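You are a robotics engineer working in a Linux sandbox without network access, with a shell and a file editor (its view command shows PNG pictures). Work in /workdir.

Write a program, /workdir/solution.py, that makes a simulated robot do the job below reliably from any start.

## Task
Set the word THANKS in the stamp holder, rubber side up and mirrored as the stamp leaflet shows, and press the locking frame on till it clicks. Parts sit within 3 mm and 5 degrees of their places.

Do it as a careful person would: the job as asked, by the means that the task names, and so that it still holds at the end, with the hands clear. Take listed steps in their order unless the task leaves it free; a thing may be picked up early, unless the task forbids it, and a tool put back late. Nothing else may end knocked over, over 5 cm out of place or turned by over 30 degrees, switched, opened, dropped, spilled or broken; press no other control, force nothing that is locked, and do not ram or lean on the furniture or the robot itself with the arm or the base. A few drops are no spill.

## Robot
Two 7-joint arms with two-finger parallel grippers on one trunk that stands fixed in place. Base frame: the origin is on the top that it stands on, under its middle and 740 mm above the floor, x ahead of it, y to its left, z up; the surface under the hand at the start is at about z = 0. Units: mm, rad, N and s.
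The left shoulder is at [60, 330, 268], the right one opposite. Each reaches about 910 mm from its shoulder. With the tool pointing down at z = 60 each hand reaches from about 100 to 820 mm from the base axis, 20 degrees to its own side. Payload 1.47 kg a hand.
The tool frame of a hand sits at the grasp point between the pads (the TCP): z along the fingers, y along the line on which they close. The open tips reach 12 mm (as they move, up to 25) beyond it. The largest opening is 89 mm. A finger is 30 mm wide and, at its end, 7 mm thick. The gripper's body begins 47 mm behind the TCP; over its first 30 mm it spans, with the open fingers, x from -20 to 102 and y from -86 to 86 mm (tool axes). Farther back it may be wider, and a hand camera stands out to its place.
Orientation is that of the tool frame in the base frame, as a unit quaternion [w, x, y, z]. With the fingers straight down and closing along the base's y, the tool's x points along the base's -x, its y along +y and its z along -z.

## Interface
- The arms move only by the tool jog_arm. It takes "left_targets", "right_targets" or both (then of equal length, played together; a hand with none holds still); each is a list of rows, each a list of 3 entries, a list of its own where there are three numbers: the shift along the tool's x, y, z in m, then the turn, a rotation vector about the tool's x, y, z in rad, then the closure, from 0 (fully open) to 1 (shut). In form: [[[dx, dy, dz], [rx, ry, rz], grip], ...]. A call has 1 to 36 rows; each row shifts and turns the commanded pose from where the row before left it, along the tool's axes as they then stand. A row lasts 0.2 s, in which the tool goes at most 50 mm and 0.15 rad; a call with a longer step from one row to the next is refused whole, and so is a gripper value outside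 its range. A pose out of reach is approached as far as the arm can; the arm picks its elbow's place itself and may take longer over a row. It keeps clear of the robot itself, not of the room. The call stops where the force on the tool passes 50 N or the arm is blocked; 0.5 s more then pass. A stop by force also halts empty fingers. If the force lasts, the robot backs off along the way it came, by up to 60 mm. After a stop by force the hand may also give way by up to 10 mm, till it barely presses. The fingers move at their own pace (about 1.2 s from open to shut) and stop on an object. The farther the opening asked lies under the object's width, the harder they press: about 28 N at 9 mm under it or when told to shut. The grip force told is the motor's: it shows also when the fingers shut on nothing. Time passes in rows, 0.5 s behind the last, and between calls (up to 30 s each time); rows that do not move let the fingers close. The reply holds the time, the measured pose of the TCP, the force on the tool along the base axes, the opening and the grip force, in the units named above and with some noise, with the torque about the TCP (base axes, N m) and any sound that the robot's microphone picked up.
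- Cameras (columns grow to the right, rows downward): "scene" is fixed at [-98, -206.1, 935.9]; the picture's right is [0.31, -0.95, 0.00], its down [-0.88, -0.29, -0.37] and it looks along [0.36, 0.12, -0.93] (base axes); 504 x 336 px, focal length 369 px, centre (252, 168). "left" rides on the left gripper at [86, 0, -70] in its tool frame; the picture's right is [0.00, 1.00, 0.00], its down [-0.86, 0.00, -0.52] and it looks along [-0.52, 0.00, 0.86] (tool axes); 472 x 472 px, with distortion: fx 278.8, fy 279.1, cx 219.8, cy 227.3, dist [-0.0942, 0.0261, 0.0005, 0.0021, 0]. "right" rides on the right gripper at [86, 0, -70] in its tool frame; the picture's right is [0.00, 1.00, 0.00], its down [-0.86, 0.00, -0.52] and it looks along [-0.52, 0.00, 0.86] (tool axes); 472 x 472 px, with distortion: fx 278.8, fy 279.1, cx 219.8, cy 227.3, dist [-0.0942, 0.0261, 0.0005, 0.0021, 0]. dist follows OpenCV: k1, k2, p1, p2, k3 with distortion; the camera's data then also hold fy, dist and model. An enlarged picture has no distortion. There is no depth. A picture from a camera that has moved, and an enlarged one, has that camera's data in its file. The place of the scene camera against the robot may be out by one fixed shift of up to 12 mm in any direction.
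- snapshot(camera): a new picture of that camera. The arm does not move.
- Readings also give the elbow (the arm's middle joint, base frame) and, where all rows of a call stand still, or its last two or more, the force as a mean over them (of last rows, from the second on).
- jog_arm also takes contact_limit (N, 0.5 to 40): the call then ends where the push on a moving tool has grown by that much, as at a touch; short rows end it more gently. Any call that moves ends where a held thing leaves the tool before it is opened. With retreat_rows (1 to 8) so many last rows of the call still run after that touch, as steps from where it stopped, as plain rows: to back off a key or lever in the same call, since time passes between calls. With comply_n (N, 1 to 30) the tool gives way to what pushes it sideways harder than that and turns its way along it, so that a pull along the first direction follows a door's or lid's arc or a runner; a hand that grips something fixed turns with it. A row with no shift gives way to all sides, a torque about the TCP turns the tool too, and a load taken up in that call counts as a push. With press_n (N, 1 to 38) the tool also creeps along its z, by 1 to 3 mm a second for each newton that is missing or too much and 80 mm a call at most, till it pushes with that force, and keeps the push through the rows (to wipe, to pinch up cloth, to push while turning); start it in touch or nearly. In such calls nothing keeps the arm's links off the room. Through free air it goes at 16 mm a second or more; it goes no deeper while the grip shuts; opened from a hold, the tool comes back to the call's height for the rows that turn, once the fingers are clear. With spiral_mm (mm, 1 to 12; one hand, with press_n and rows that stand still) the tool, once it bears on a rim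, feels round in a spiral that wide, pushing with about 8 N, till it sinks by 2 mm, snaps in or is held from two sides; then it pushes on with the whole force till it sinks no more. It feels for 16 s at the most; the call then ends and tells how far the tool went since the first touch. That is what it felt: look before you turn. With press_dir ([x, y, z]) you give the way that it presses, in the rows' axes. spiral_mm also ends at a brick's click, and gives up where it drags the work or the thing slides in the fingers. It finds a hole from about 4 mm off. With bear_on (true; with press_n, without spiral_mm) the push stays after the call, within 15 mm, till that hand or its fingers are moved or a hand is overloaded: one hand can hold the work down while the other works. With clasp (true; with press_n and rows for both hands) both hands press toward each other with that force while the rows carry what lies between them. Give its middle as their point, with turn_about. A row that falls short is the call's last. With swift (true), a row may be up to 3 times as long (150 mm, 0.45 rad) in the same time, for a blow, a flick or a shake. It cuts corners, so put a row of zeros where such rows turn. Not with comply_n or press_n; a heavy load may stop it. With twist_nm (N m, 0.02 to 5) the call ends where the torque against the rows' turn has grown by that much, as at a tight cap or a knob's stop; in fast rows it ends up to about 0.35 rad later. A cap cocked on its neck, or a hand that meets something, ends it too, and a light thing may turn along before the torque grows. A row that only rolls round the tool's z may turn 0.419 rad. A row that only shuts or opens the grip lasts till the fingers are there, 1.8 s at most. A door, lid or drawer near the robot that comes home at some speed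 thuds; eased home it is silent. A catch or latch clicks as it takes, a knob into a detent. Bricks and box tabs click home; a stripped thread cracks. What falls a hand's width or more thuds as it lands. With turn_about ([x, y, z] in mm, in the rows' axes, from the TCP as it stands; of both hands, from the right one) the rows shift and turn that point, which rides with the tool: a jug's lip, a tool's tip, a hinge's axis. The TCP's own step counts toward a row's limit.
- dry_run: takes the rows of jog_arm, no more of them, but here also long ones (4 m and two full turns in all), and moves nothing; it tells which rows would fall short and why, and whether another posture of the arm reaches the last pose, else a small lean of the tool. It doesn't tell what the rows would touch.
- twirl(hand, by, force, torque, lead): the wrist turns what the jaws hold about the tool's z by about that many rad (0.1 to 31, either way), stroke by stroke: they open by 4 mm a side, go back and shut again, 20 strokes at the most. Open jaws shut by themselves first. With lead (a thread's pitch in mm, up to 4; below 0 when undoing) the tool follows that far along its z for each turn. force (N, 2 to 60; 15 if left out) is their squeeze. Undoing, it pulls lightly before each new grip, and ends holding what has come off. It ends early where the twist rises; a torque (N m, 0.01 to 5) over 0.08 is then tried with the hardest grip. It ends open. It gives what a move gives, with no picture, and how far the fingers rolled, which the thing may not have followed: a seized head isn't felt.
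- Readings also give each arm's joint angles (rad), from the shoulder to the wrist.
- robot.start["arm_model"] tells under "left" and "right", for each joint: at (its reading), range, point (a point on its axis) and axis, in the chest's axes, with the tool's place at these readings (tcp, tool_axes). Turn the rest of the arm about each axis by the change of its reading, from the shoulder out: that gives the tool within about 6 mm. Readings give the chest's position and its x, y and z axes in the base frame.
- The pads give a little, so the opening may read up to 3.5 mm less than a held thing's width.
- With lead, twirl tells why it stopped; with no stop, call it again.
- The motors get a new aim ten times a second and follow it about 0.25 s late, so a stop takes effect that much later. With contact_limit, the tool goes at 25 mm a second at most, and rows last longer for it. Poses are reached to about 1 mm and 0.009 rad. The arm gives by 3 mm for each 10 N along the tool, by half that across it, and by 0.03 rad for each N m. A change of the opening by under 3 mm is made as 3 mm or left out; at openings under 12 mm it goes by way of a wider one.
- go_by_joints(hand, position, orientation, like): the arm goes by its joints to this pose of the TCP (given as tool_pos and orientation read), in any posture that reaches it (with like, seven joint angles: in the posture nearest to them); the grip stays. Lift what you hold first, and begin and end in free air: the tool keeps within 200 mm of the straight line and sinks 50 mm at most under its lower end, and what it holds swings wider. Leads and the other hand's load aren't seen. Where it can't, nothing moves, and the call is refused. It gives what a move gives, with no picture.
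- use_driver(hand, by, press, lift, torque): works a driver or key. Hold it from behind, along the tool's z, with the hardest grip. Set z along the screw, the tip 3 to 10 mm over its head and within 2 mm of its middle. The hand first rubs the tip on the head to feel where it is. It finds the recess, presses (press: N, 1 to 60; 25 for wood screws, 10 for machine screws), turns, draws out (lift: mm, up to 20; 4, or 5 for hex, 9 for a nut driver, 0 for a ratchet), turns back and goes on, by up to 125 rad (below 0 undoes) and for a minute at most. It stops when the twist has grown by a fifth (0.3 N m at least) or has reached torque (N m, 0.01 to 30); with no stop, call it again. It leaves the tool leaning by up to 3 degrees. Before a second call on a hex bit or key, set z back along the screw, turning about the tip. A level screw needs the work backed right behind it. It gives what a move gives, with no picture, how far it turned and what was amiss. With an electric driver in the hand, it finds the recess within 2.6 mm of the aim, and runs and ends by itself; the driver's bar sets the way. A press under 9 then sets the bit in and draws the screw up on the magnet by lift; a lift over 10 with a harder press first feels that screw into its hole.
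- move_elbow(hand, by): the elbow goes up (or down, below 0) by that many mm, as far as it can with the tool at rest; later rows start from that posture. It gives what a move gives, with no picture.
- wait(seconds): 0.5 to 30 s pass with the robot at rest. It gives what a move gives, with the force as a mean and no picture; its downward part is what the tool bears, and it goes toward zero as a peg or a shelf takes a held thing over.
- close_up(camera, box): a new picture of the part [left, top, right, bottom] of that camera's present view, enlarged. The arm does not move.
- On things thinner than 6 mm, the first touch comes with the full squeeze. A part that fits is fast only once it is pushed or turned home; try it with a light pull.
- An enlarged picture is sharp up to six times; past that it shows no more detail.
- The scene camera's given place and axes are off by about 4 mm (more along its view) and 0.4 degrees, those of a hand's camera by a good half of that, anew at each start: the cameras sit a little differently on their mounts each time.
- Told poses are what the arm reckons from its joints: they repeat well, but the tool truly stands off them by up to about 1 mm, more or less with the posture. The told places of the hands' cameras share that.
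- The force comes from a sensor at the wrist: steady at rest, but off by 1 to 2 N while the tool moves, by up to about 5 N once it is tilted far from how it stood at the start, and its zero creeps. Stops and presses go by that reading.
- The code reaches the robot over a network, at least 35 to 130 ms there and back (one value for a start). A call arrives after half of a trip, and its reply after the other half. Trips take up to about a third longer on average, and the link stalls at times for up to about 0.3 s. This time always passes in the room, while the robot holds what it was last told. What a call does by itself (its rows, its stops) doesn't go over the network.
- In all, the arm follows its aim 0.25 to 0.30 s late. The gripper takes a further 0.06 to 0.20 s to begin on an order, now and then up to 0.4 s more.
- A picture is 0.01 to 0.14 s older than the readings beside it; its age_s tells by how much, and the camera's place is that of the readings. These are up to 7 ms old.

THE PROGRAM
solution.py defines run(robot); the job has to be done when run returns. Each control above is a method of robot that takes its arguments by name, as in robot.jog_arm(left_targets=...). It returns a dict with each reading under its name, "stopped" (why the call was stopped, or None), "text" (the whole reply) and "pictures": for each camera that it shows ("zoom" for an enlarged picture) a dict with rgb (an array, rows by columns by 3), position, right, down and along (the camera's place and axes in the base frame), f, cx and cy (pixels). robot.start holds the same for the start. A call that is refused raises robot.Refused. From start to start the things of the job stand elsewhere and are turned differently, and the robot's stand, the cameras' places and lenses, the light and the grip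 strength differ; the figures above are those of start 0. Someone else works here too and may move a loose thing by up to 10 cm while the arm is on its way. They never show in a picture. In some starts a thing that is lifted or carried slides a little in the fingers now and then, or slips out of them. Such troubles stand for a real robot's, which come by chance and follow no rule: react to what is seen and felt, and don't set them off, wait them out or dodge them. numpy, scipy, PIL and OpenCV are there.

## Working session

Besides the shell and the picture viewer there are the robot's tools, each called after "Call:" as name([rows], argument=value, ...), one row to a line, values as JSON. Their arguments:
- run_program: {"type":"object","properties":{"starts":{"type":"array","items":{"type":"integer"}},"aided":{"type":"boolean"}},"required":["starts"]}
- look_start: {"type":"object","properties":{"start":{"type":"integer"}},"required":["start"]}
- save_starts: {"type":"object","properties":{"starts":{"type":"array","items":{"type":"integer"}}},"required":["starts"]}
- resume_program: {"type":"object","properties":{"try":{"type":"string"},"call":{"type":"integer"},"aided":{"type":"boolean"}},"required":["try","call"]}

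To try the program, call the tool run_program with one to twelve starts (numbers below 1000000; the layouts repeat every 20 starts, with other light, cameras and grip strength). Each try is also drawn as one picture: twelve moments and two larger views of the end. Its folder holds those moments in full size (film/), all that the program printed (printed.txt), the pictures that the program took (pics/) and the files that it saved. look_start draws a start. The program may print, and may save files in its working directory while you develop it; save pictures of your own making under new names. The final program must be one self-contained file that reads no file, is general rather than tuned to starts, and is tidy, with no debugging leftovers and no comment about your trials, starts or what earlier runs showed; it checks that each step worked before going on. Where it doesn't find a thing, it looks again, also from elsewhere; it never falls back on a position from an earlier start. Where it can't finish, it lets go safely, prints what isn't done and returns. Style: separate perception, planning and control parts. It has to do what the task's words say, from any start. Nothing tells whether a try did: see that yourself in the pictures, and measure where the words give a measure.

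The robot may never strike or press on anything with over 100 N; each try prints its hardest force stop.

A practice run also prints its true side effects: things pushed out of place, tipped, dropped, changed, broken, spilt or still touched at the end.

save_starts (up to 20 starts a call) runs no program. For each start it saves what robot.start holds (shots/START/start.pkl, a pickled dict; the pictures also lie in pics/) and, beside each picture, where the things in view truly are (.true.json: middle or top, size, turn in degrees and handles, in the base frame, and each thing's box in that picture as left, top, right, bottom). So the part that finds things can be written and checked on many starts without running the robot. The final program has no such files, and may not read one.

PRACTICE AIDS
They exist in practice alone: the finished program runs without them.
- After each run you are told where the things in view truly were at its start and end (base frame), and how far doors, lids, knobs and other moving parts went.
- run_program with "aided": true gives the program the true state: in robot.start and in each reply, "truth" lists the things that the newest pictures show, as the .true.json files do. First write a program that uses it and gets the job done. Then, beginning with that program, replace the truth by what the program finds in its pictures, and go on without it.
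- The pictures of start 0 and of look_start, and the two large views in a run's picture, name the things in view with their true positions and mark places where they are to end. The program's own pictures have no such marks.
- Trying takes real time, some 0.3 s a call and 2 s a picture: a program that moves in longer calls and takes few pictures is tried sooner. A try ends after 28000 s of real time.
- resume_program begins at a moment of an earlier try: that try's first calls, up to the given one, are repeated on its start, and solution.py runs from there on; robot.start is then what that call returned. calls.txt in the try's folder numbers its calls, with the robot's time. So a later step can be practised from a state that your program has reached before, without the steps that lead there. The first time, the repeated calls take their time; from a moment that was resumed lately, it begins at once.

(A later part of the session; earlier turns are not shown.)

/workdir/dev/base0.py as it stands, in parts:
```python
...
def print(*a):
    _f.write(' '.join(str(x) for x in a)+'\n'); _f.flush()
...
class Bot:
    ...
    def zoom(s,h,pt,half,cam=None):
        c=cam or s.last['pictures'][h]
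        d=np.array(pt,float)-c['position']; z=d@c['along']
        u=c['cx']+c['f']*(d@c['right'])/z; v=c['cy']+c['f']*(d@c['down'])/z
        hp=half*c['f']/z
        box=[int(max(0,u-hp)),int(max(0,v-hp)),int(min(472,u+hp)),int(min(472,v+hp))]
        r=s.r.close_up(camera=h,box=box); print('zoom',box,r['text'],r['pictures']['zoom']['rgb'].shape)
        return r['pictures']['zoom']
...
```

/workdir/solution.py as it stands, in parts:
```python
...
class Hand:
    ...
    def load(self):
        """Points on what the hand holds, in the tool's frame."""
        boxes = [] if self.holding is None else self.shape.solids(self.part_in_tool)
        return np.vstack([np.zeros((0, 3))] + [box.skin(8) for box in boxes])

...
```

View /workdir/dev/a.png

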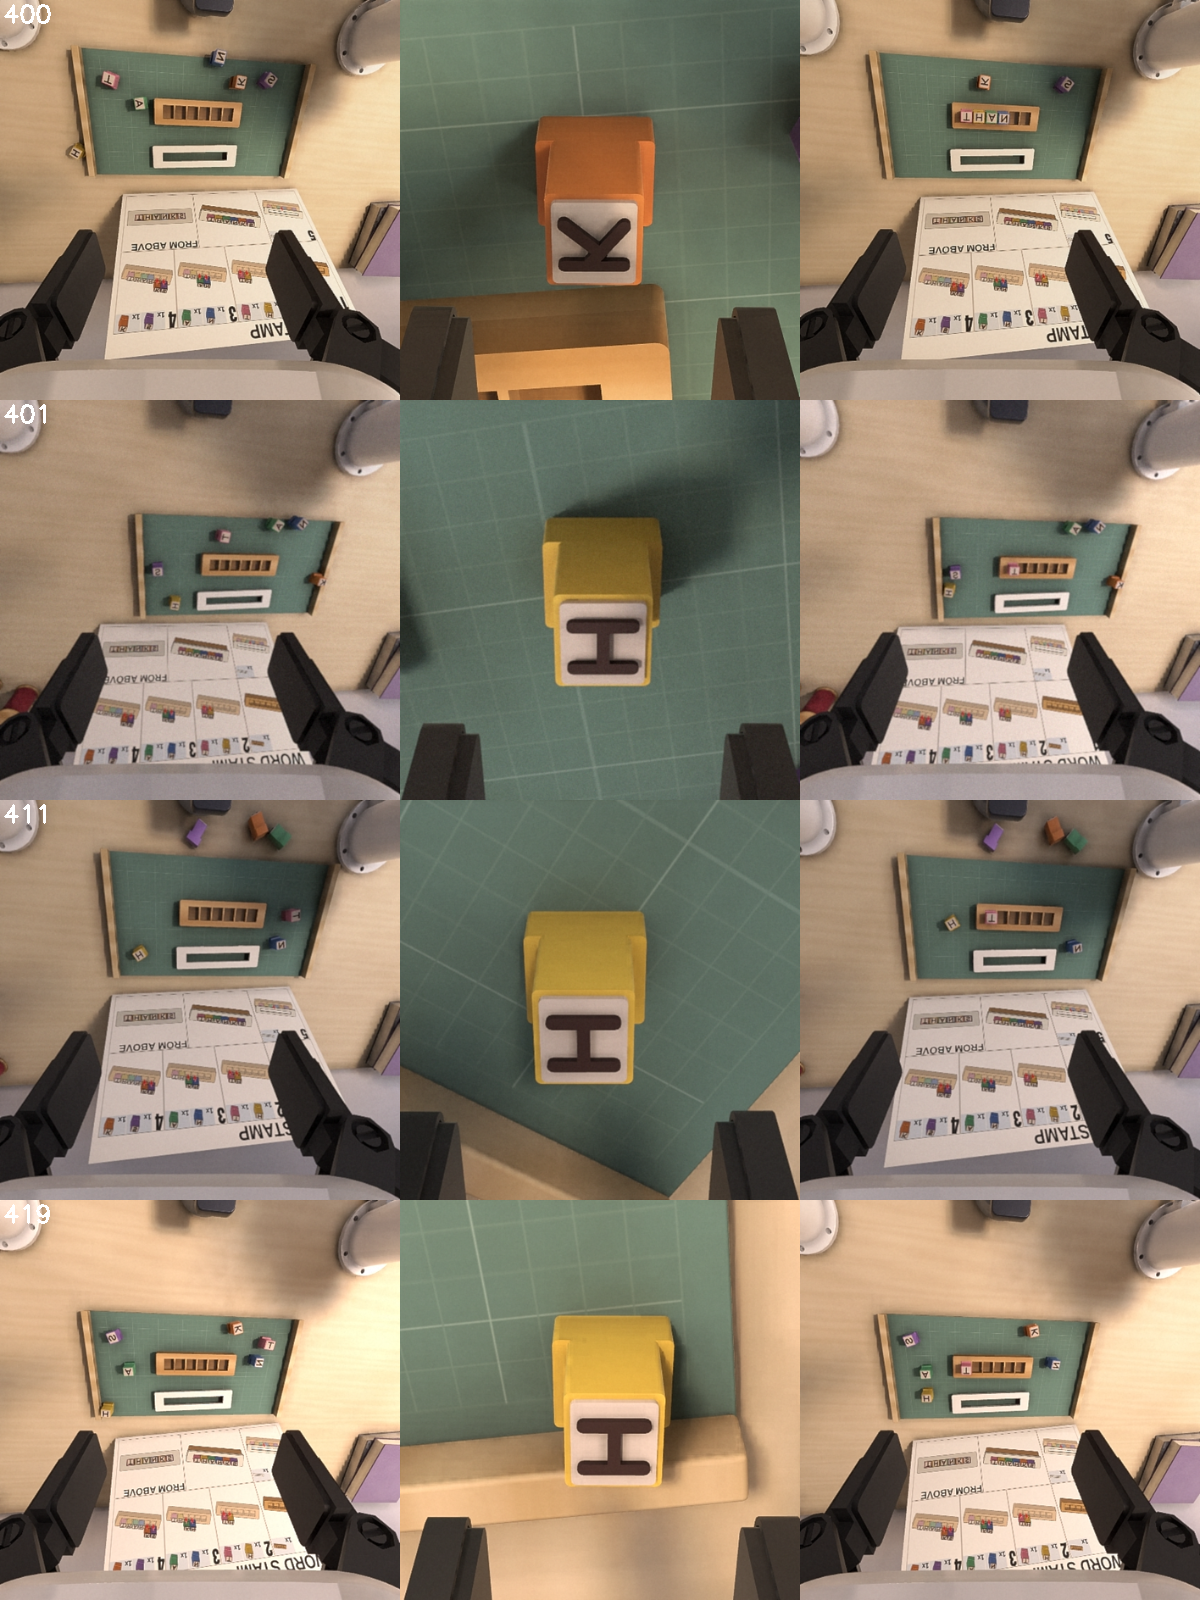

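Call:
run_program(starts=[7020,7021,7022,7023,7024,7025,7026,7027,7028,7029,7030,7031])

```text
start 7020: the program ran to its end; ended at 538 s after 503 calls; force stops 0; side effects: none; picture: runs/068_start7020/film.png
truly, at the start (base frame, mm): pink letter peg middle [160.0, -160.0, 28.0], turned -108.0 degrees; yellow letter peg middle [291.0, -236.0, 18.0], turned 148.0 degrees; green letter peg middle [196.0, -110.0, 28.0], turned 7.0 degrees; blue letter peg middle [115.0, 30.0, 28.0], turned -9.0 degrees; orange letter peg middle [152.0, 72.0, 28.0], turned -5.0 degrees; purple letter peg middle [145.0, 128.0, 28.0], turned -120.0 degrees; locking frame middle [295.0, 0.0, 18.0], turned -88.0 degrees; stamp leaflet middle [479.0, 55.0, 133.0], turned -88.0 degrees; stamp project board middle [227.0, 0.0, 14.0], turned -90.0 degrees; stamp holder middle [209.0, 0.0, 21.0], turned -90.0 degrees
truly, at the end (base frame, mm): pink letter peg middle [210.0, -56.0, 38.0], turned -90.0 degrees; yellow letter peg middle [210.0, -33.0, 38.0], turned 90.0 degrees; green letter peg middle [210.0, -10.0, 38.0], turned -91.0 degrees; blue letter peg middle [210.0, 14.0, 38.0], turned 90.0 degrees; orange letter peg middle [210.0, 37.0, 38.0], turned -90.0 degrees; purple letter peg middle [210.0, 60.0, 38.0], turned -90.0 degrees; locking frame middle [209.0, 2.0, 30.0], turned -90.0 degrees; red twine spool middle [577.0, -530.0, 40.0], turned 90.0 degrees
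The word is set and the frame has clicked on.

start 7021: the program ran to its end; ended at 460 s after 472 calls; force stops 0; side effects: none; picture: runs/068_start7021/film.png
truly, at the start (base frame, mm): pink letter peg middle [248.0, 56.0, 28.0], turned 174.0 degrees; yellow letter peg middle [399.0, -41.0, 28.0], turned -9.0 degrees; green letter peg middle [223.0, 162.0, 28.0], turned 153.0 degrees; blue letter peg middle [218.0, 213.0, 28.0], turned -35.0 degrees; orange letter peg middle [343.0, 296.0, 28.0], turned 84.0 degrees; purple letter peg middle [321.0, -78.0, 28.0], turned -85.0 degrees; locking frame middle [395.0, 100.0, 18.0], turned -88.0 degrees; stamp leaflet middle [564.0, -8.0, 133.0], turned -91.0 degrees; stamp holder middle [309.0, 100.0, 21.0], turned -90.0 degrees; stamp project board middle [327.0, 100.0, 14.0], turned -90.0 degrees; purple scrapbook album middle [617.0, 675.0, 48.0], turned -95.0 degrees; grey scrapbook album middle [617.0, 675.0, 16.0], turned -87.0 degrees
truly, at the end (base frame, mm): pink letter peg middle [310.0, 44.0, 38.0], turned -90.0 degrees; yellow letter peg middle [310.0, 67.0, 38.0], turned 90.0 degrees; green letter peg middle [310.0, 90.0, 38.0], turned -90.0 degrees; blue letter peg middle [310.0, 113.0, 38.0], turned 90.0 degrees; orange letter peg middle [310.0, 136.0, 38.0], turned -90.0 degrees; purple letter peg middle [310.0, 159.0, 38.0], turned -90.0 degrees; locking frame middle [310.0, 101.0, 30.0], turned -90.0 degrees; red twine spool middle [677.0, -430.0, 40.0], turned 90.0 degrees
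Looking again: the right arm was stopped on its way: stopped (right hand): the held thing left the tool; the commanded pose is now the measured one
Looking again: the right arm was stopped on its way: stopped (right hand): the held thing left the tool; the commanded pose is now the measured one
The word is set and the frame has clicked on.

start 7022: the program ran to its end; ended at 542 s after 511 calls; force stops 0; side effects: none; picture: runs/068_start7022/film.png
truly, at the start (base frame, mm): pink letter peg middle [238.0, 131.0, 28.0], turned -51.0 degrees; yellow letter peg middle [424.0, -136.0, 28.0], turned 131.0 degrees; green letter peg middle [174.0, -141.0, 11.0], turned -112.0 degrees; blue letter peg middle [240.0, 27.0, 28.0], turned -30.0 degrees; orange letter peg middle [177.0, -7.0, 10.0], turned -78.0 degrees; purple letter peg middle [223.0, -95.0, 28.0], turned -51.0 degrees; locking frame middle [395.0, 0.0, 18.0], turned -88.0 degrees; stamp leaflet middle [567.0, -59.0, 133.0], turned -91.0 degrees; stamp holder middle [309.0, 0.0, 21.0], turned -90.0 degrees; stamp project board middle [327.0, 0.0, 14.0], turned -90.0 degrees
truly, at the end (base frame, mm): pink letter peg middle [310.0, -56.0, 38.0], turned -90.0 degrees; yellow letter peg middle [310.0, -33.0, 38.0], turned -90.0 degrees; green letter peg middle [310.0, -10.0, 38.0], turned -90.0 degrees; blue letter peg middle [310.0, 14.0, 38.0], turned -90.0 degrees; orange letter peg middle [310.0, 37.0, 38.0], turned -90.0 degrees; purple letter peg middle [310.0, 60.0, 38.0], turned -90.0 degrees; locking frame middle [310.0, 2.0, 30.0], turned -90.0 degrees; red twine spool middle [677.0, -530.0, 40.0], turned 90.0 degrees
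The word is set and the frame has clicked on.

start 7023: the program ran to its end; ended at 476 s after 483 calls; force stops 0; side effects: none; picture: runs/068_start7023/film.png
truly, at the start (base frame, mm): pink letter peg middle [177.0, 207.0, 10.0], turned -80.0 degrees; yellow letter peg middle [414.0, -144.0, 28.0], turned 13.0 degrees; green letter peg middle [304.0, -137.0, 28.0], turned -114.0 degrees; blue letter peg middle [349.0, 121.0, 28.0], turned 144.0 degrees; orange letter peg middle [252.0, -87.0, 28.0], turned -74.0 degrees; purple letter peg middle [223.0, -40.0, 28.0], turned 132.0 degrees; locking frame middle [395.0, 0.0, 18.0], turned -88.0 degrees; stamp leaflet middle [567.0, 1.0, 133.0], turned -90.0 degrees; stamp holder middle [309.0, 0.0, 21.0], turned -90.0 degrees; stamp project board middle [327.0, 0.0, 14.0], turned -90.0 degrees
truly, at the end (base frame, mm): pink letter peg middle [310.0, -56.0, 38.0], turned -90.0 degrees; yellow letter peg middle [310.0, -33.0, 38.0], turned -90.0 degrees; green letter peg middle [310.0, -10.0, 38.0], turned -90.0 degrees; blue letter peg middle [310.0, 13.0, 38.0], turned -90.0 degrees; orange letter peg middle [310.0, 36.0, 38.0], turned -90.0 degrees; purple letter peg middle [310.0, 60.0, 38.0], turned 90.0 degrees; locking frame middle [310.0, 2.0, 30.0], turned -90.0 degrees; red twine spool middle [677.0, -530.0, 40.0], turned 90.0 degrees
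The word is set and the frame has clicked on.

start 7024: the program ran to its end; ended at 466 s after 442 calls; force stops 0; side effects: none; picture: runs/068_start7024/film.png
truly, at the start (base frame, mm): pink letter peg middle [257.0, 75.0, 28.0], turned 113.0 degrees; yellow letter peg middle [359.0, -265.0, 18.0], turned -168.0 degrees; green letter peg middle [220.0, -169.0, 28.0], turned -167.0 degrees; blue letter peg middle [318.0, 176.0, 28.0], turned -64.0 degrees; orange letter peg middle [302.0, 118.0, 28.0], turned 9.0 degrees; purple letter peg middle [322.0, -127.0, 28.0], turned 78.0 degrees; locking frame middle [410.0, -66.0, 18.0], turned 85.0 degrees; stamp leaflet middle [586.0, -75.0, 133.0], turned -81.0 degrees; stamp holder middle [309.0, 0.0, 21.0], turned -90.0 degrees; stamp project board middle [327.0, 0.0, 14.0], turned -90.0 degrees
truly, at the end (base frame, mm): pink letter peg middle [310.0, -57.0, 38.0], turned -90.0 degrees; yellow letter peg middle [310.0, -33.0, 38.0], turned -90.0 degrees; green letter peg middle [309.0, -10.0, 38.0], turned -90.0 degrees; blue letter peg middle [309.0, 13.0, 38.0], turned 90.0 degrees; orange letter peg middle [310.0, 35.0, 38.0], turned -90.0 degrees; purple letter peg middle [310.0, 59.0, 38.0], turned 90.0 degrees; locking frame middle [310.0, 1.0, 30.0], turned 90.0 degrees; red twine spool middle [677.0, -530.0, 40.0], turned 90.0 degrees
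The word is set and the frame has clicked on.

start 7025: the program ran to its end; ended at 1416 s after 1280 calls; force stops 0; side effects: none; picture: runs/068_start7025/film.png
truly, at the start (base frame, mm): pink letter peg middle [255.0, -87.0, 28.0], turned 171.0 degrees; yellow letter peg middle [396.0, -191.0, 28.0], turned -16.0 degrees; green letter peg middle [223.0, 64.0, 28.0], turned -82.0 degrees; blue letter peg middle [221.0, -35.0, 28.0], turned 32.0 degrees; orange letter peg middle [344.0, 73.0, 28.0], turned 2.0 degrees; purple letter peg middle [266.0, -163.0, 28.0], turned 55.0 degrees; locking frame middle [395.0, -50.0, 18.0], turned -88.0 degrees; stamp leaflet middle [580.0, -12.0, 133.0], turned -86.0 degrees; stamp holder middle [309.0, -50.0, 21.0], turned -90.0 degrees; stamp project board middle [327.0, -50.0, 14.0], turned -90.0 degrees
truly, at the end (base frame, mm): pink letter peg middle [309.0, -108.0, 38.0], turned -90.0 degrees; yellow letter peg middle [309.0, -85.0, 38.0], turned 90.0 degrees; green letter peg middle [310.0, -61.0, 38.0], turned -90.0 degrees; blue letter peg middle [310.0, -38.0, 38.0], turned 90.0 degrees; orange letter peg middle [309.0, -15.0, 38.0], turned -90.0 degrees; purple letter peg middle [309.0, 8.0, 38.0], turned 90.0 degrees; locking frame middle [398.0, 14.0, 33.0], turned -88.0 degrees; red twine spool middle [677.0, -580.0, 40.0], turned 90.0 degrees
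Looking again: the part slipped out of the fingers
Looking again: the right arm was stopped on its way: stopped (right hand): the held thing left the tool; the commanded pose is now the measured one
Looking again: the fingers shut to 6.0 mm
Looking again: the frame was not found
Looking again: the frame was not found
Looking again: the frame was not found
Looking again: the frame was not found
Looking again: the frame was not found
Looking again: the frame was not found
Looking again: the frame was not found
Not done: the frame has not clicked on.

start 7026: the program ran to its end; ended at 462 s after 470 calls; force stops 0; side effects: none; picture: runs/068_start7026/film.png
truly, at the start (base frame, mm): pink letter peg middle [221.0, -118.0, 28.0], turned -93.0 degrees; yellow letter peg middle [370.0, -144.0, 28.0], turned 161.0 degrees; green letter peg middle [292.0, -156.0, 28.0], turned 135.0 degrees; blue letter peg middle [233.0, -12.0, 28.0], turned 18.0 degrees; orange letter peg middle [251.0, 191.0, 28.0], turned -32.0 degrees; purple letter peg middle [244.0, 58.0, 28.0], turned 138.0 degrees; locking frame middle [395.0, 0.0, 18.0], turned -88.0 degrees; stamp leaflet middle [590.0, 8.0, 133.0], turned -88.0 degrees; stamp holder middle [309.0, 0.0, 21.0], turned -90.0 degrees; stamp project board middle [327.0, 0.0, 14.0], turned -90.0 degrees
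truly, at the end (base frame, mm): pink letter peg middle [309.0, -57.0, 38.0], turned -90.0 degrees; yellow letter peg middle [309.0, -34.0, 38.0], turned -90.0 degrees; green letter peg middle [309.0, -11.0, 38.0], turned -90.0 degrees; blue letter peg middle [309.0, 13.0, 38.0], turned 90.0 degrees; orange letter peg middle [309.0, 36.0, 38.0], turned -90.0 degrees; purple letter peg middle [309.0, 59.0, 38.0], turned 90.0 degrees; locking frame middle [309.0, 1.0, 30.0], turned -90.0 degrees; red twine spool middle [677.0, -530.0, 40.0], turned 90.0 degrees
The word is set and the frame has clicked on.

start 7027: the program ran to its end; ended at 789 s after 782 calls; force stops 0; side effects: none; picture: runs/068_start7027/film.png
truly, at the start (base frame, mm): pink letter peg middle [270.0, 173.0, 28.0], turned -62.0 degrees; yellow letter peg middle [333.0, -173.0, 28.0], turned 109.0 degrees; green letter peg middle [70.0, 63.0, 11.0], turned -105.0 degrees; blue letter peg middle [129.0, 152.0, 28.0], turned 24.0 degrees; orange letter peg middle [65.0, -51.0, 11.0], turned 132.0 degrees; purple letter peg middle [142.0, -110.0, 28.0], turned -14.0 degrees; locking frame middle [305.0, -29.0, 18.0], turned -108.0 degrees; stamp leaflet middle [489.0, -46.0, 133.0], turned -87.0 degrees; stamp holder middle [209.0, 0.0, 21.0], turned -90.0 degrees; stamp project board middle [227.0, 0.0, 14.0], turned -90.0 degrees; purple scrapbook album middle [517.0, 575.0, 48.0], turned -95.0 degrees
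truly, at the end (base frame, mm): pink letter peg middle [210.0, -55.0, 38.0], turned -90.0 degrees; yellow letter peg middle [210.0, -32.0, 38.0], turned 90.0 degrees; green letter peg middle [210.0, -9.0, 38.0], turned -90.0 degrees; blue letter peg middle [210.0, 14.0, 38.0], turned 90.0 degrees; orange letter peg middle [209.0, 38.0, 38.0], turned -90.0 degrees; purple letter peg middle [209.0, 61.0, 38.0], turned 90.0 degrees; locking frame middle [210.0, 2.0, 30.0], turned -90.0 degrees; red twine spool middle [577.0, -530.0, 40.0], turned 90.0 degrees
Looking again: the T is no longer where it was
Looking again: the right arm was stopped on its way: stopped in row 3 (right hand): the held thing left the tool; the commanded pose is now the measured one
Looking again: the right arm was stopped on its way: stopped in row 2 (right hand): the held thing left the tool; the commanded pose is now the measured one
The word is set and the frame has clicked on.

start 7028: the program ran to its end; ended at 558 s after 553 calls; force stops 0; side effects: none; picture: runs/068_start7028/film.png
truly, at the start (base frame, mm): pink letter peg middle [217.0, 92.0, 28.0], turned 82.0 degrees; yellow letter peg middle [347.0, -319.0, 18.0], turned -150.0 degrees; green letter peg middle [324.0, 89.0, 28.0], turned 147.0 degrees; blue letter peg middle [170.0, -85.0, 10.0], turned -92.0 degrees; orange letter peg middle [168.0, -158.0, 11.0], turned 98.0 degrees; purple letter peg middle [249.0, -19.0, 28.0], turned -160.0 degrees; locking frame middle [383.0, -40.0, 18.0], turned 91.0 degrees; stamp leaflet middle [567.0, -53.0, 133.0], turned -92.0 degrees; stamp holder middle [309.0, -50.0, 21.0], turned -90.0 degrees; stamp project board middle [327.0, -50.0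, 14.0], turned -90.0 degrees
truly, at the end (base frame, mm): pink letter peg middle [310.0, -107.0, 38.0], turned -90.0 degrees; yellow letter peg middle [310.0, -84.0, 38.0], turned -90.0 degrees; green letter peg middle [310.0, -61.0, 38.0], turned -90.0 degrees; blue letter peg middle [310.0, -37.0, 38.0], turned 90.0 degrees; orange letter peg middle [310.0, -14.0, 38.0], turned -90.0 degrees; purple letter peg middle [310.0, 9.0, 38.0], turned -90.0 degrees; locking frame middle [310.0, -49.0, 30.0], turned 90.0 degrees; red twine spool middle [677.0, -580.0, 40.0], turned 90.0 degrees
The word is set and the frame has clicked on.

start 7029: the program ran to its end; ended at 556 s after 536 calls; force stops 0; side effects: none; picture: runs/068_start7029/film.png
truly, at the start (base frame, mm): pink letter peg middle [139.0, -46.0, 28.0], turned 12.0 degrees; yellow letter peg middle [297.0, -122.0, 28.0], turned -125.0 degrees; green letter peg middle [142.0, 157.0, 28.0], turned -11.0 degrees; blue letter peg middle [58.0, -98.0, 10.0], turned 30.0 degrees; orange letter peg middle [205.0, 143.0, 28.0], turned 149.0 degrees; purple letter peg middle [126.0, 10.0, 28.0], turned -152.0 degrees; locking frame middle [295.0, 0.0, 18.0], turned -88.0 degrees; stamp leaflet middle [482.0, -91.0, 133.0], turned -92.0 degrees; stamp holder middle [209.0, 0.0, 21.0], turned -90.0 degrees; stamp project board middle [227.0, 0.0, 14.0], turned -90.0 degrees
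truly, at the end (base frame, mm): pink letter peg middle [210.0, -56.0, 38.0], turned -90.0 degrees; yellow letter peg middle [210.0, -33.0, 38.0], turned -90.0 degrees; green letter peg middle [210.0, -10.0, 38.0], turned -90.0 degrees; blue letter peg middle [210.0, 13.0, 38.0], turned -90.0 degrees; orange letter peg middle [210.0, 37.0, 38.0], turned -90.0 degrees; purple letter peg middle [210.0, 60.0, 38.0], turned -90.0 degrees; locking frame middle [210.0, 2.0, 30.0], turned -90.0 degrees; red twine spool middle [577.0, -530.0, 40.0], turned 90.0 degrees; stamp leaflet middle [482.0, -91.0, 133.0], turned -92.0 degrees
The word is set and the frame has clicked on.

start 7030: the program ran to its end; ended at 589 s after 581 calls; force stops 0; side effects: none; picture: runs/068_start7030/film.png
truly, at the start (base frame, mm): pink letter peg middle [235.0, -5.0, 28.0], turned 140.0 degrees; yellow letter peg middle [393.0, -285.0, 18.0], turned 79.0 degrees; green letter peg middle [258.0, -245.0, 28.0], turned 95.0 degrees; blue letter peg middle [235.0, 134.0, 28.0], turned -38.0 degrees; orange letter peg middle [237.0, 80.0, 28.0], turned -68.0 degrees; purple letter peg middle [251.0, -117.0, 28.0], turned 18.0 degrees; locking frame middle [395.0, -50.0, 18.0], turned -88.0 degrees; stamp leaflet middle [579.0, -112.0, 133.0], turned -86.0 degrees; stamp holder middle [309.0, -50.0, 21.0], turned -90.0 degrees; stamp project board middle [327.0, -50.0, 14.0], turned -90.0 degrees
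truly, at the end (base frame, mm): pink letter peg middle [310.0, -107.0, 38.0], turned -90.0 degrees; yellow letter peg middle [310.0, -84.0, 38.0], turned 90.0 degrees; green letter peg middle [310.0, -61.0, 38.0], turned -90.0 degrees; blue letter peg middle [310.0, -37.0, 38.0], turned 90.0 degrees; orange letter peg middle [310.0, -14.0, 38.0], turned -90.0 degrees; purple letter peg middle [310.0, 9.0, 38.0], turned 90.0 degrees; locking frame middle [310.0, -49.0, 30.0], turned -90.0 degrees; red twine spool middle [677.0, -580.0, 40.0], turned 90.0 degrees; stamp leaflet middle [579.0, -112.0, 133.0], turned -86.0 degrees
Looking again: the H is no longer where it was
The word is set and the frame has clicked on.

start 7031: the program ran to its end; ended at 1523 s after 1269 calls; force stops 0; side effects: none; picture: runs/068_start7031/film.png
truly, at the start (base frame, mm): pink letter peg middle [206.0, 192.0, 28.0], turned 13.0 degrees; yellow letter peg middle [288.0, -112.0, 28.0], turned -58.0 degrees; green letter peg middle [73.0, 144.0, 11.0], turned -37.0 degrees; blue letter peg middle [263.0, 174.0, 28.0], turned 105.0 degrees; orange letter peg middle [60.0, 102.0, 11.0], turned 117.0 degrees; locking frame middle [295.0, 50.0, 18.0], turned -88.0 degrees; stamp leaflet middle [475.0, 33.0, 133.0], turned -87.0 degrees; stamp holder middle [209.0, 50.0, 21.0], turned -90.0 degrees; stamp project board middle [227.0, 50.0, 14.0], turned -90.0 degrees; purple scrapbook album middle [517.0, 625.0, 48.0], turned -95.0 degrees; grey scrapbook album middle [517.0, 625.0, 16.0], turned -87.0 degrees
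truly, at the end (base frame, mm): pink letter peg middle [210.0, -5.0, 38.0], turned -90.0 degrees; yellow letter peg middle [209.0, 18.0, 38.0], turned -90.0 degrees; green letter peg middle [210.0, 41.0, 38.0], turned -90.0 degrees; blue letter peg middle [209.0, 64.0, 38.0], turned 90.0 degrees; orange letter peg middle [209.0, 87.0, 38.0], turned -89.0 degrees; purple letter peg middle [209.0, 111.0, 38.0], turned -90.0 degrees; locking frame middle [209.0, 53.0, 30.0], turned -90.0 degrees; red twine spool middle [577.0, -480.0, 40.0], turned 90.0 degrees
Looking again: the right arm was stopped on its way: stopped (right hand): the held thing left the tool; the commanded pose is now the measured one
The word is set and the frame has clicked on.
```

```bash
cd /workdir/dev; cp ../solution.py final_v068.py; cat > t_tmp3.py <<'E'
import glob, cv2, numpy as np, json, sys
d='068_start7025'
fs=sorted(glob.glob('/workdir/runs/%s/pics/*zoom.json'%d), key=lambda f:int(f.split('/')[-1].split('_')[0]))
J=[json.load(open(f)) for f in fs]
P=[np.array(j['position']) for j in J]
surveys=[i for i in range(len(fs)) if P[i][2]>455 and (i==0 or P[i-1][2]<=455)]
print([fs[i].split('/')[-1] for i in surveys])
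s=surveys[3]; e=surveys[5]
for i in range(s-4,e): print(fs[i].split('/')[-1][:4], P[i].round(), J[i]['f'], end=' | ')
E
python t_tmp3.py
```

```text
['023_zoom.json', '065_zoom.json', '284_zoom.json', '328_zoom.json', '537_zoom.json', '657_zoom.json', '773_zoom.json', '887_zoom.json', '1003_zoom.json', '1117_zoom.json', '1231_zoom.json']
296_ [180. -65. 470.] 1794.5 | 297_ [180. -65. 470.] 1722.6 | 307_ [337. 224. 134.] 919.9 | 313_ [339. 225. 133.] 963.0 | 328_ [180. -65. 470.] 254.7 | 329_ [180. -65. 470.] 1006.7 | 331_ [180. -65. 470.] 1081.9 | 332_ [180. -65. 470.] 552.5 | 333_ [180. -65. 470.] 589.9 | 334_ [180. -65. 470.] 626.7 | 335_ [180. -65. 470.] 648.8 | 336_ [180. -65. 470.] 718.0 | 337_ [180. -65. 470.] 798.3 | 338_ [180. -65. 470.] 834.0 | 339_ [180. -65. 470.] 832.1 | 340_ [180. -65. 470.] 1794.5 | 341_ [180. -65. 470.] 1724.7 | 352_ [429. 185. 168.] 1000.3 | 358_ [430. 187. 167.] 961.1 | 368_ [231. 164. 158.] 961.1 | 385_ [358.  10. 133.] 906.4 | 391_ [358.   9. 133.] 963.0 | 399_ [334. 130. 198.] 978.3 | 415_ [260.  71. 186.] 1067.3 | 422_ [258.  73. 185.] 1040.6 | 430_ [309.  76. 186.] 1059.3 | 431_ [309.  76. 186.] 437.3 | 435_ [308.  76. 156.] 1040.6 | 436_ [308.  76. 156.] 373.4 | 454_ [308.  76. 195.] 459.5 | 455_ [308.  76. 195.] 1232.1 | 463_ [317. -89. 185.] 1068.1 | 470_ [316. -89. 186.] 1040.6 | 478_ [309.  98. 186.] 1040.6 | 479_ [309.  98. 186.] 461.8 | 483_ [310.  98. 157.] 1040.6 | 484_ [310.  98. 157.] 399.9 | 498_ [309.  99. 196.] 486.4 | 499_ [309.  99. 196.] 1232.1 | 506_ [309.  12. 232.] 449.2 | 507_ [309.  12. 232.] 1559.8 | 508_ [309.  12. 232.] 1449.9 | 509_ [309.  12. 232.] 1378.1 | 510_ [309.  12. 232.] 1273.0 | 511_ [309.  12. 232.] 1148.4 | 512_ [309.  12. 232.] 1049.9 | 521_ [390.  35. 169.] 364.0 | 537_ [180. -66. 470.] 254.7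 | 538_ [180. -66. 470.] 1006.7 | 539_ [180. -66. 470.] 1081.9 | 545_ [195.  65. 400.] 254.7 | 546_ [195.  65. 400.] 805.6 | 553_ [ 195. -195.  400.] 254.7 | 554_ [ 195. -195.  400.] 864.0 | 561_ [276. 174. 300.] 254.7 | 562_ [275. 174. 300.] 403.0 | 563_ [275. 174. 300.] 306.7 | 569_ [184.   5. 360.] 254.7 | 570_ [184.   5. 360.] 619.6 | 577_ [410. -61. 270.] 254.7 | 583_ [353.  31. 270.] 254.7 | 590_ [378. -49. 270.] 254.7 | 596_ [347. -58. 270.] 254.7 | 603_ [ 399. -267.  270.] 254.7 | 610_ [ 386. -160.  270.] 254.7 | 616_ [ 375. -242.  270.] 254.7 | 622_ [ 343. -237.  270.] 254.7 | 629_ [411. 135. 270.] 254.7 | 636_ [334. 210. 270.] 254.7 | 642_ [377. 139. 270.] 254.7 | 648_ [348. 123. 270.] 254.7 | 
```

```bash
cd /workdir/dev; python - <<'E'
import cv2, numpy as np
d='/workdir/runs/068_start7025/pics/%d_zoom.png'
ims=[cv2.resize(cv2.imread(d%k),(450,450)) for k in (521,537,577,583,590,596)]
cv2.imwrite('a.png',np.vstack([np.hstack(ims[:3]),np.hstack(ims[3:])]))
E
sed -n 519,538p ../runs/068_start7025/calls.txt | tr '\n' ';'
```

```text
519 492.3 s dry_run;520 492.6 s dry_run;521 495.3 s go_by_joints;522 495.3 s dry_run;523 496.4 s wait;524 496.4 s close_up;525 498.2 s close_up;526 499.8 s jog_arm;527 499.8 s dry_run;528 500.1 s dry_run;529 502.0 s go_by_joints;530 502.1 s dry_run;531 503.1 s wait;532 503.2 s close_up;533 503.3 s dry_run;534 503.6 s dry_run;535 506.5 s go_by_joints;536 506.6 s dry_run;537 507.6 s wait;538 507.7 s close_up;
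```

View /workdir/dev/a.png

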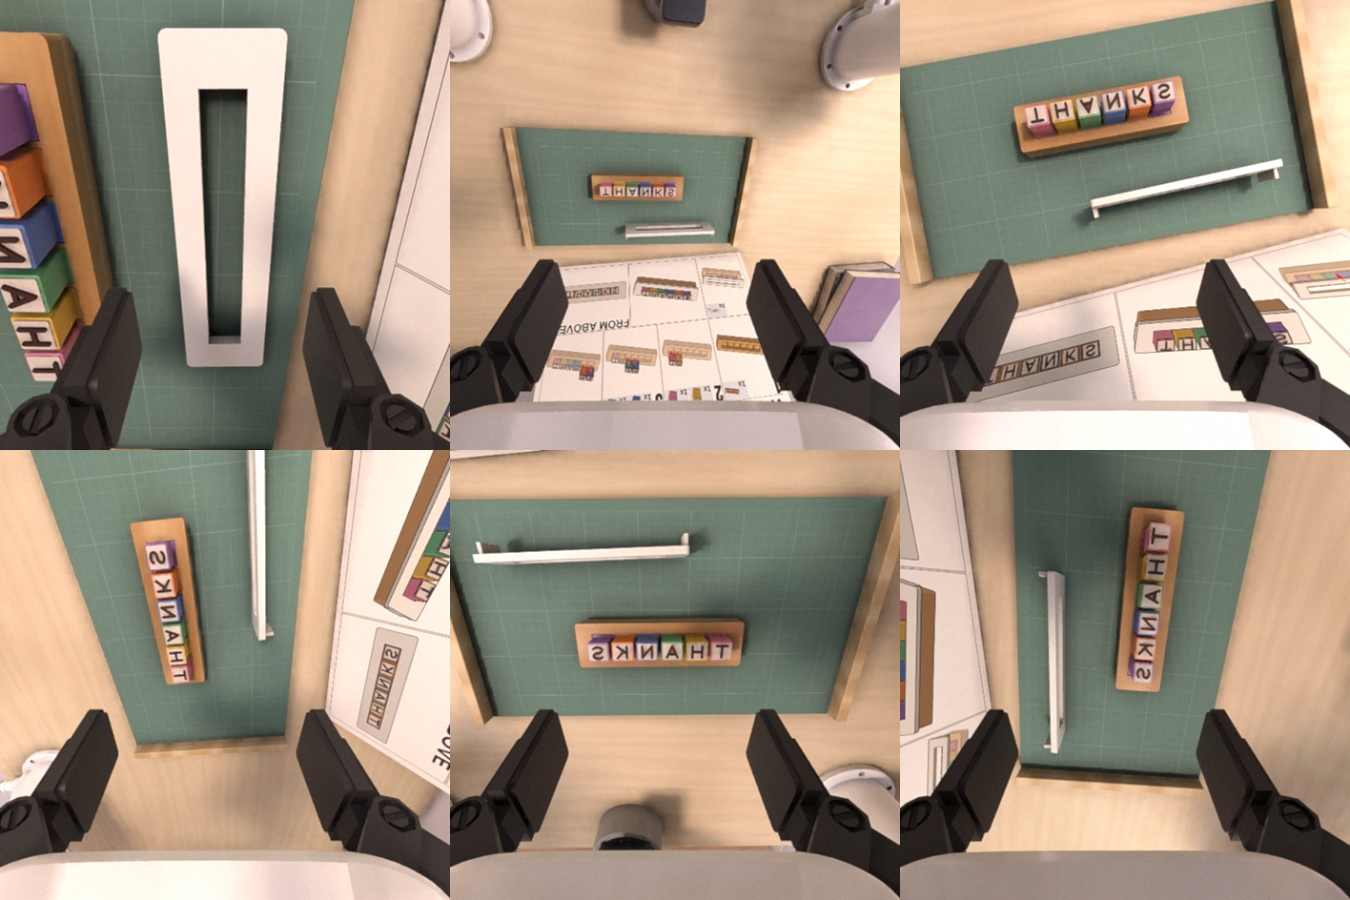

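```bash
cd /workdir; cmp solution.py dev/final_v068.py && echo same; wc -l solution.py dev/src/*.py; ls dev | head -100
```

```text
same
  2662 solution.py
   352 dev/src/p1_base.py
   186 dev/src/p2_fit.py
   434 dev/src/p3_find.py
    76 dev/src/p4_scene.py
   707 dev/src/p5_plan.py
   177 dev/src/p6_control.py
   773 dev/src/p7_job.py
    26 dev/src/p9_dev.py
  5393 total
_e.py
a.png
b.png
base0.py
build.sh
c1.txt
c2.txt
col.py
col2.py
col3.py
data.py
dims.py
dumps.py
e1.py
e2.py
ed.py
ed.sh
env.sh
exp.sh
final_v068.py
fix.pkl
fl.sh
letters.pkl
lg.sh
log.txt
m0.png
m1.png
mk_res.py
mont.py
o1.txt
o2.txt
ov.py
sol.py
sol_old.py
src
src_bak_ctx10a
src_bak_ctx10b
src_bak_ctx11a
src_bak_ctx11b
src_bak_ctx4
src_bak_ctx5a
src_bak_ctx6a
src_bak_ctx7a
src_bak_ctx7b
src_bak_ctx8a
src_bak_ctx8b
src_bak_ctx9a
src_bak_ctx9b
t10.py
t11.py
t12.py
t13.py
t14.py
t15.py
t16.py
t17.py
t18.py
t19.py
t2.py
t20.py
t21.py
t3.py
t4.py
t5.py
t6.py
t7.py
t8.py
t9.py
t_back.py
t_cover.py
t_end.py
t_fallen.py
t_find.py
t_held.py
t_held2.py
t_held2_lib.py
t_held3.py
t_hover.py
t_lint.py
t_miss.py
t_ng.py
t_ng2.py
t_park.py
t_peg.py
t_peg2.py
t_pk.py
t_pk2.py
t_pk3.py
t_plan.py
t_real.py
t_reg.py
t_room.py
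t_room2.py
t_route.py
t_route2.py
t_route3.py
t_seat.py
t_starts.py
t_sw10.py
```

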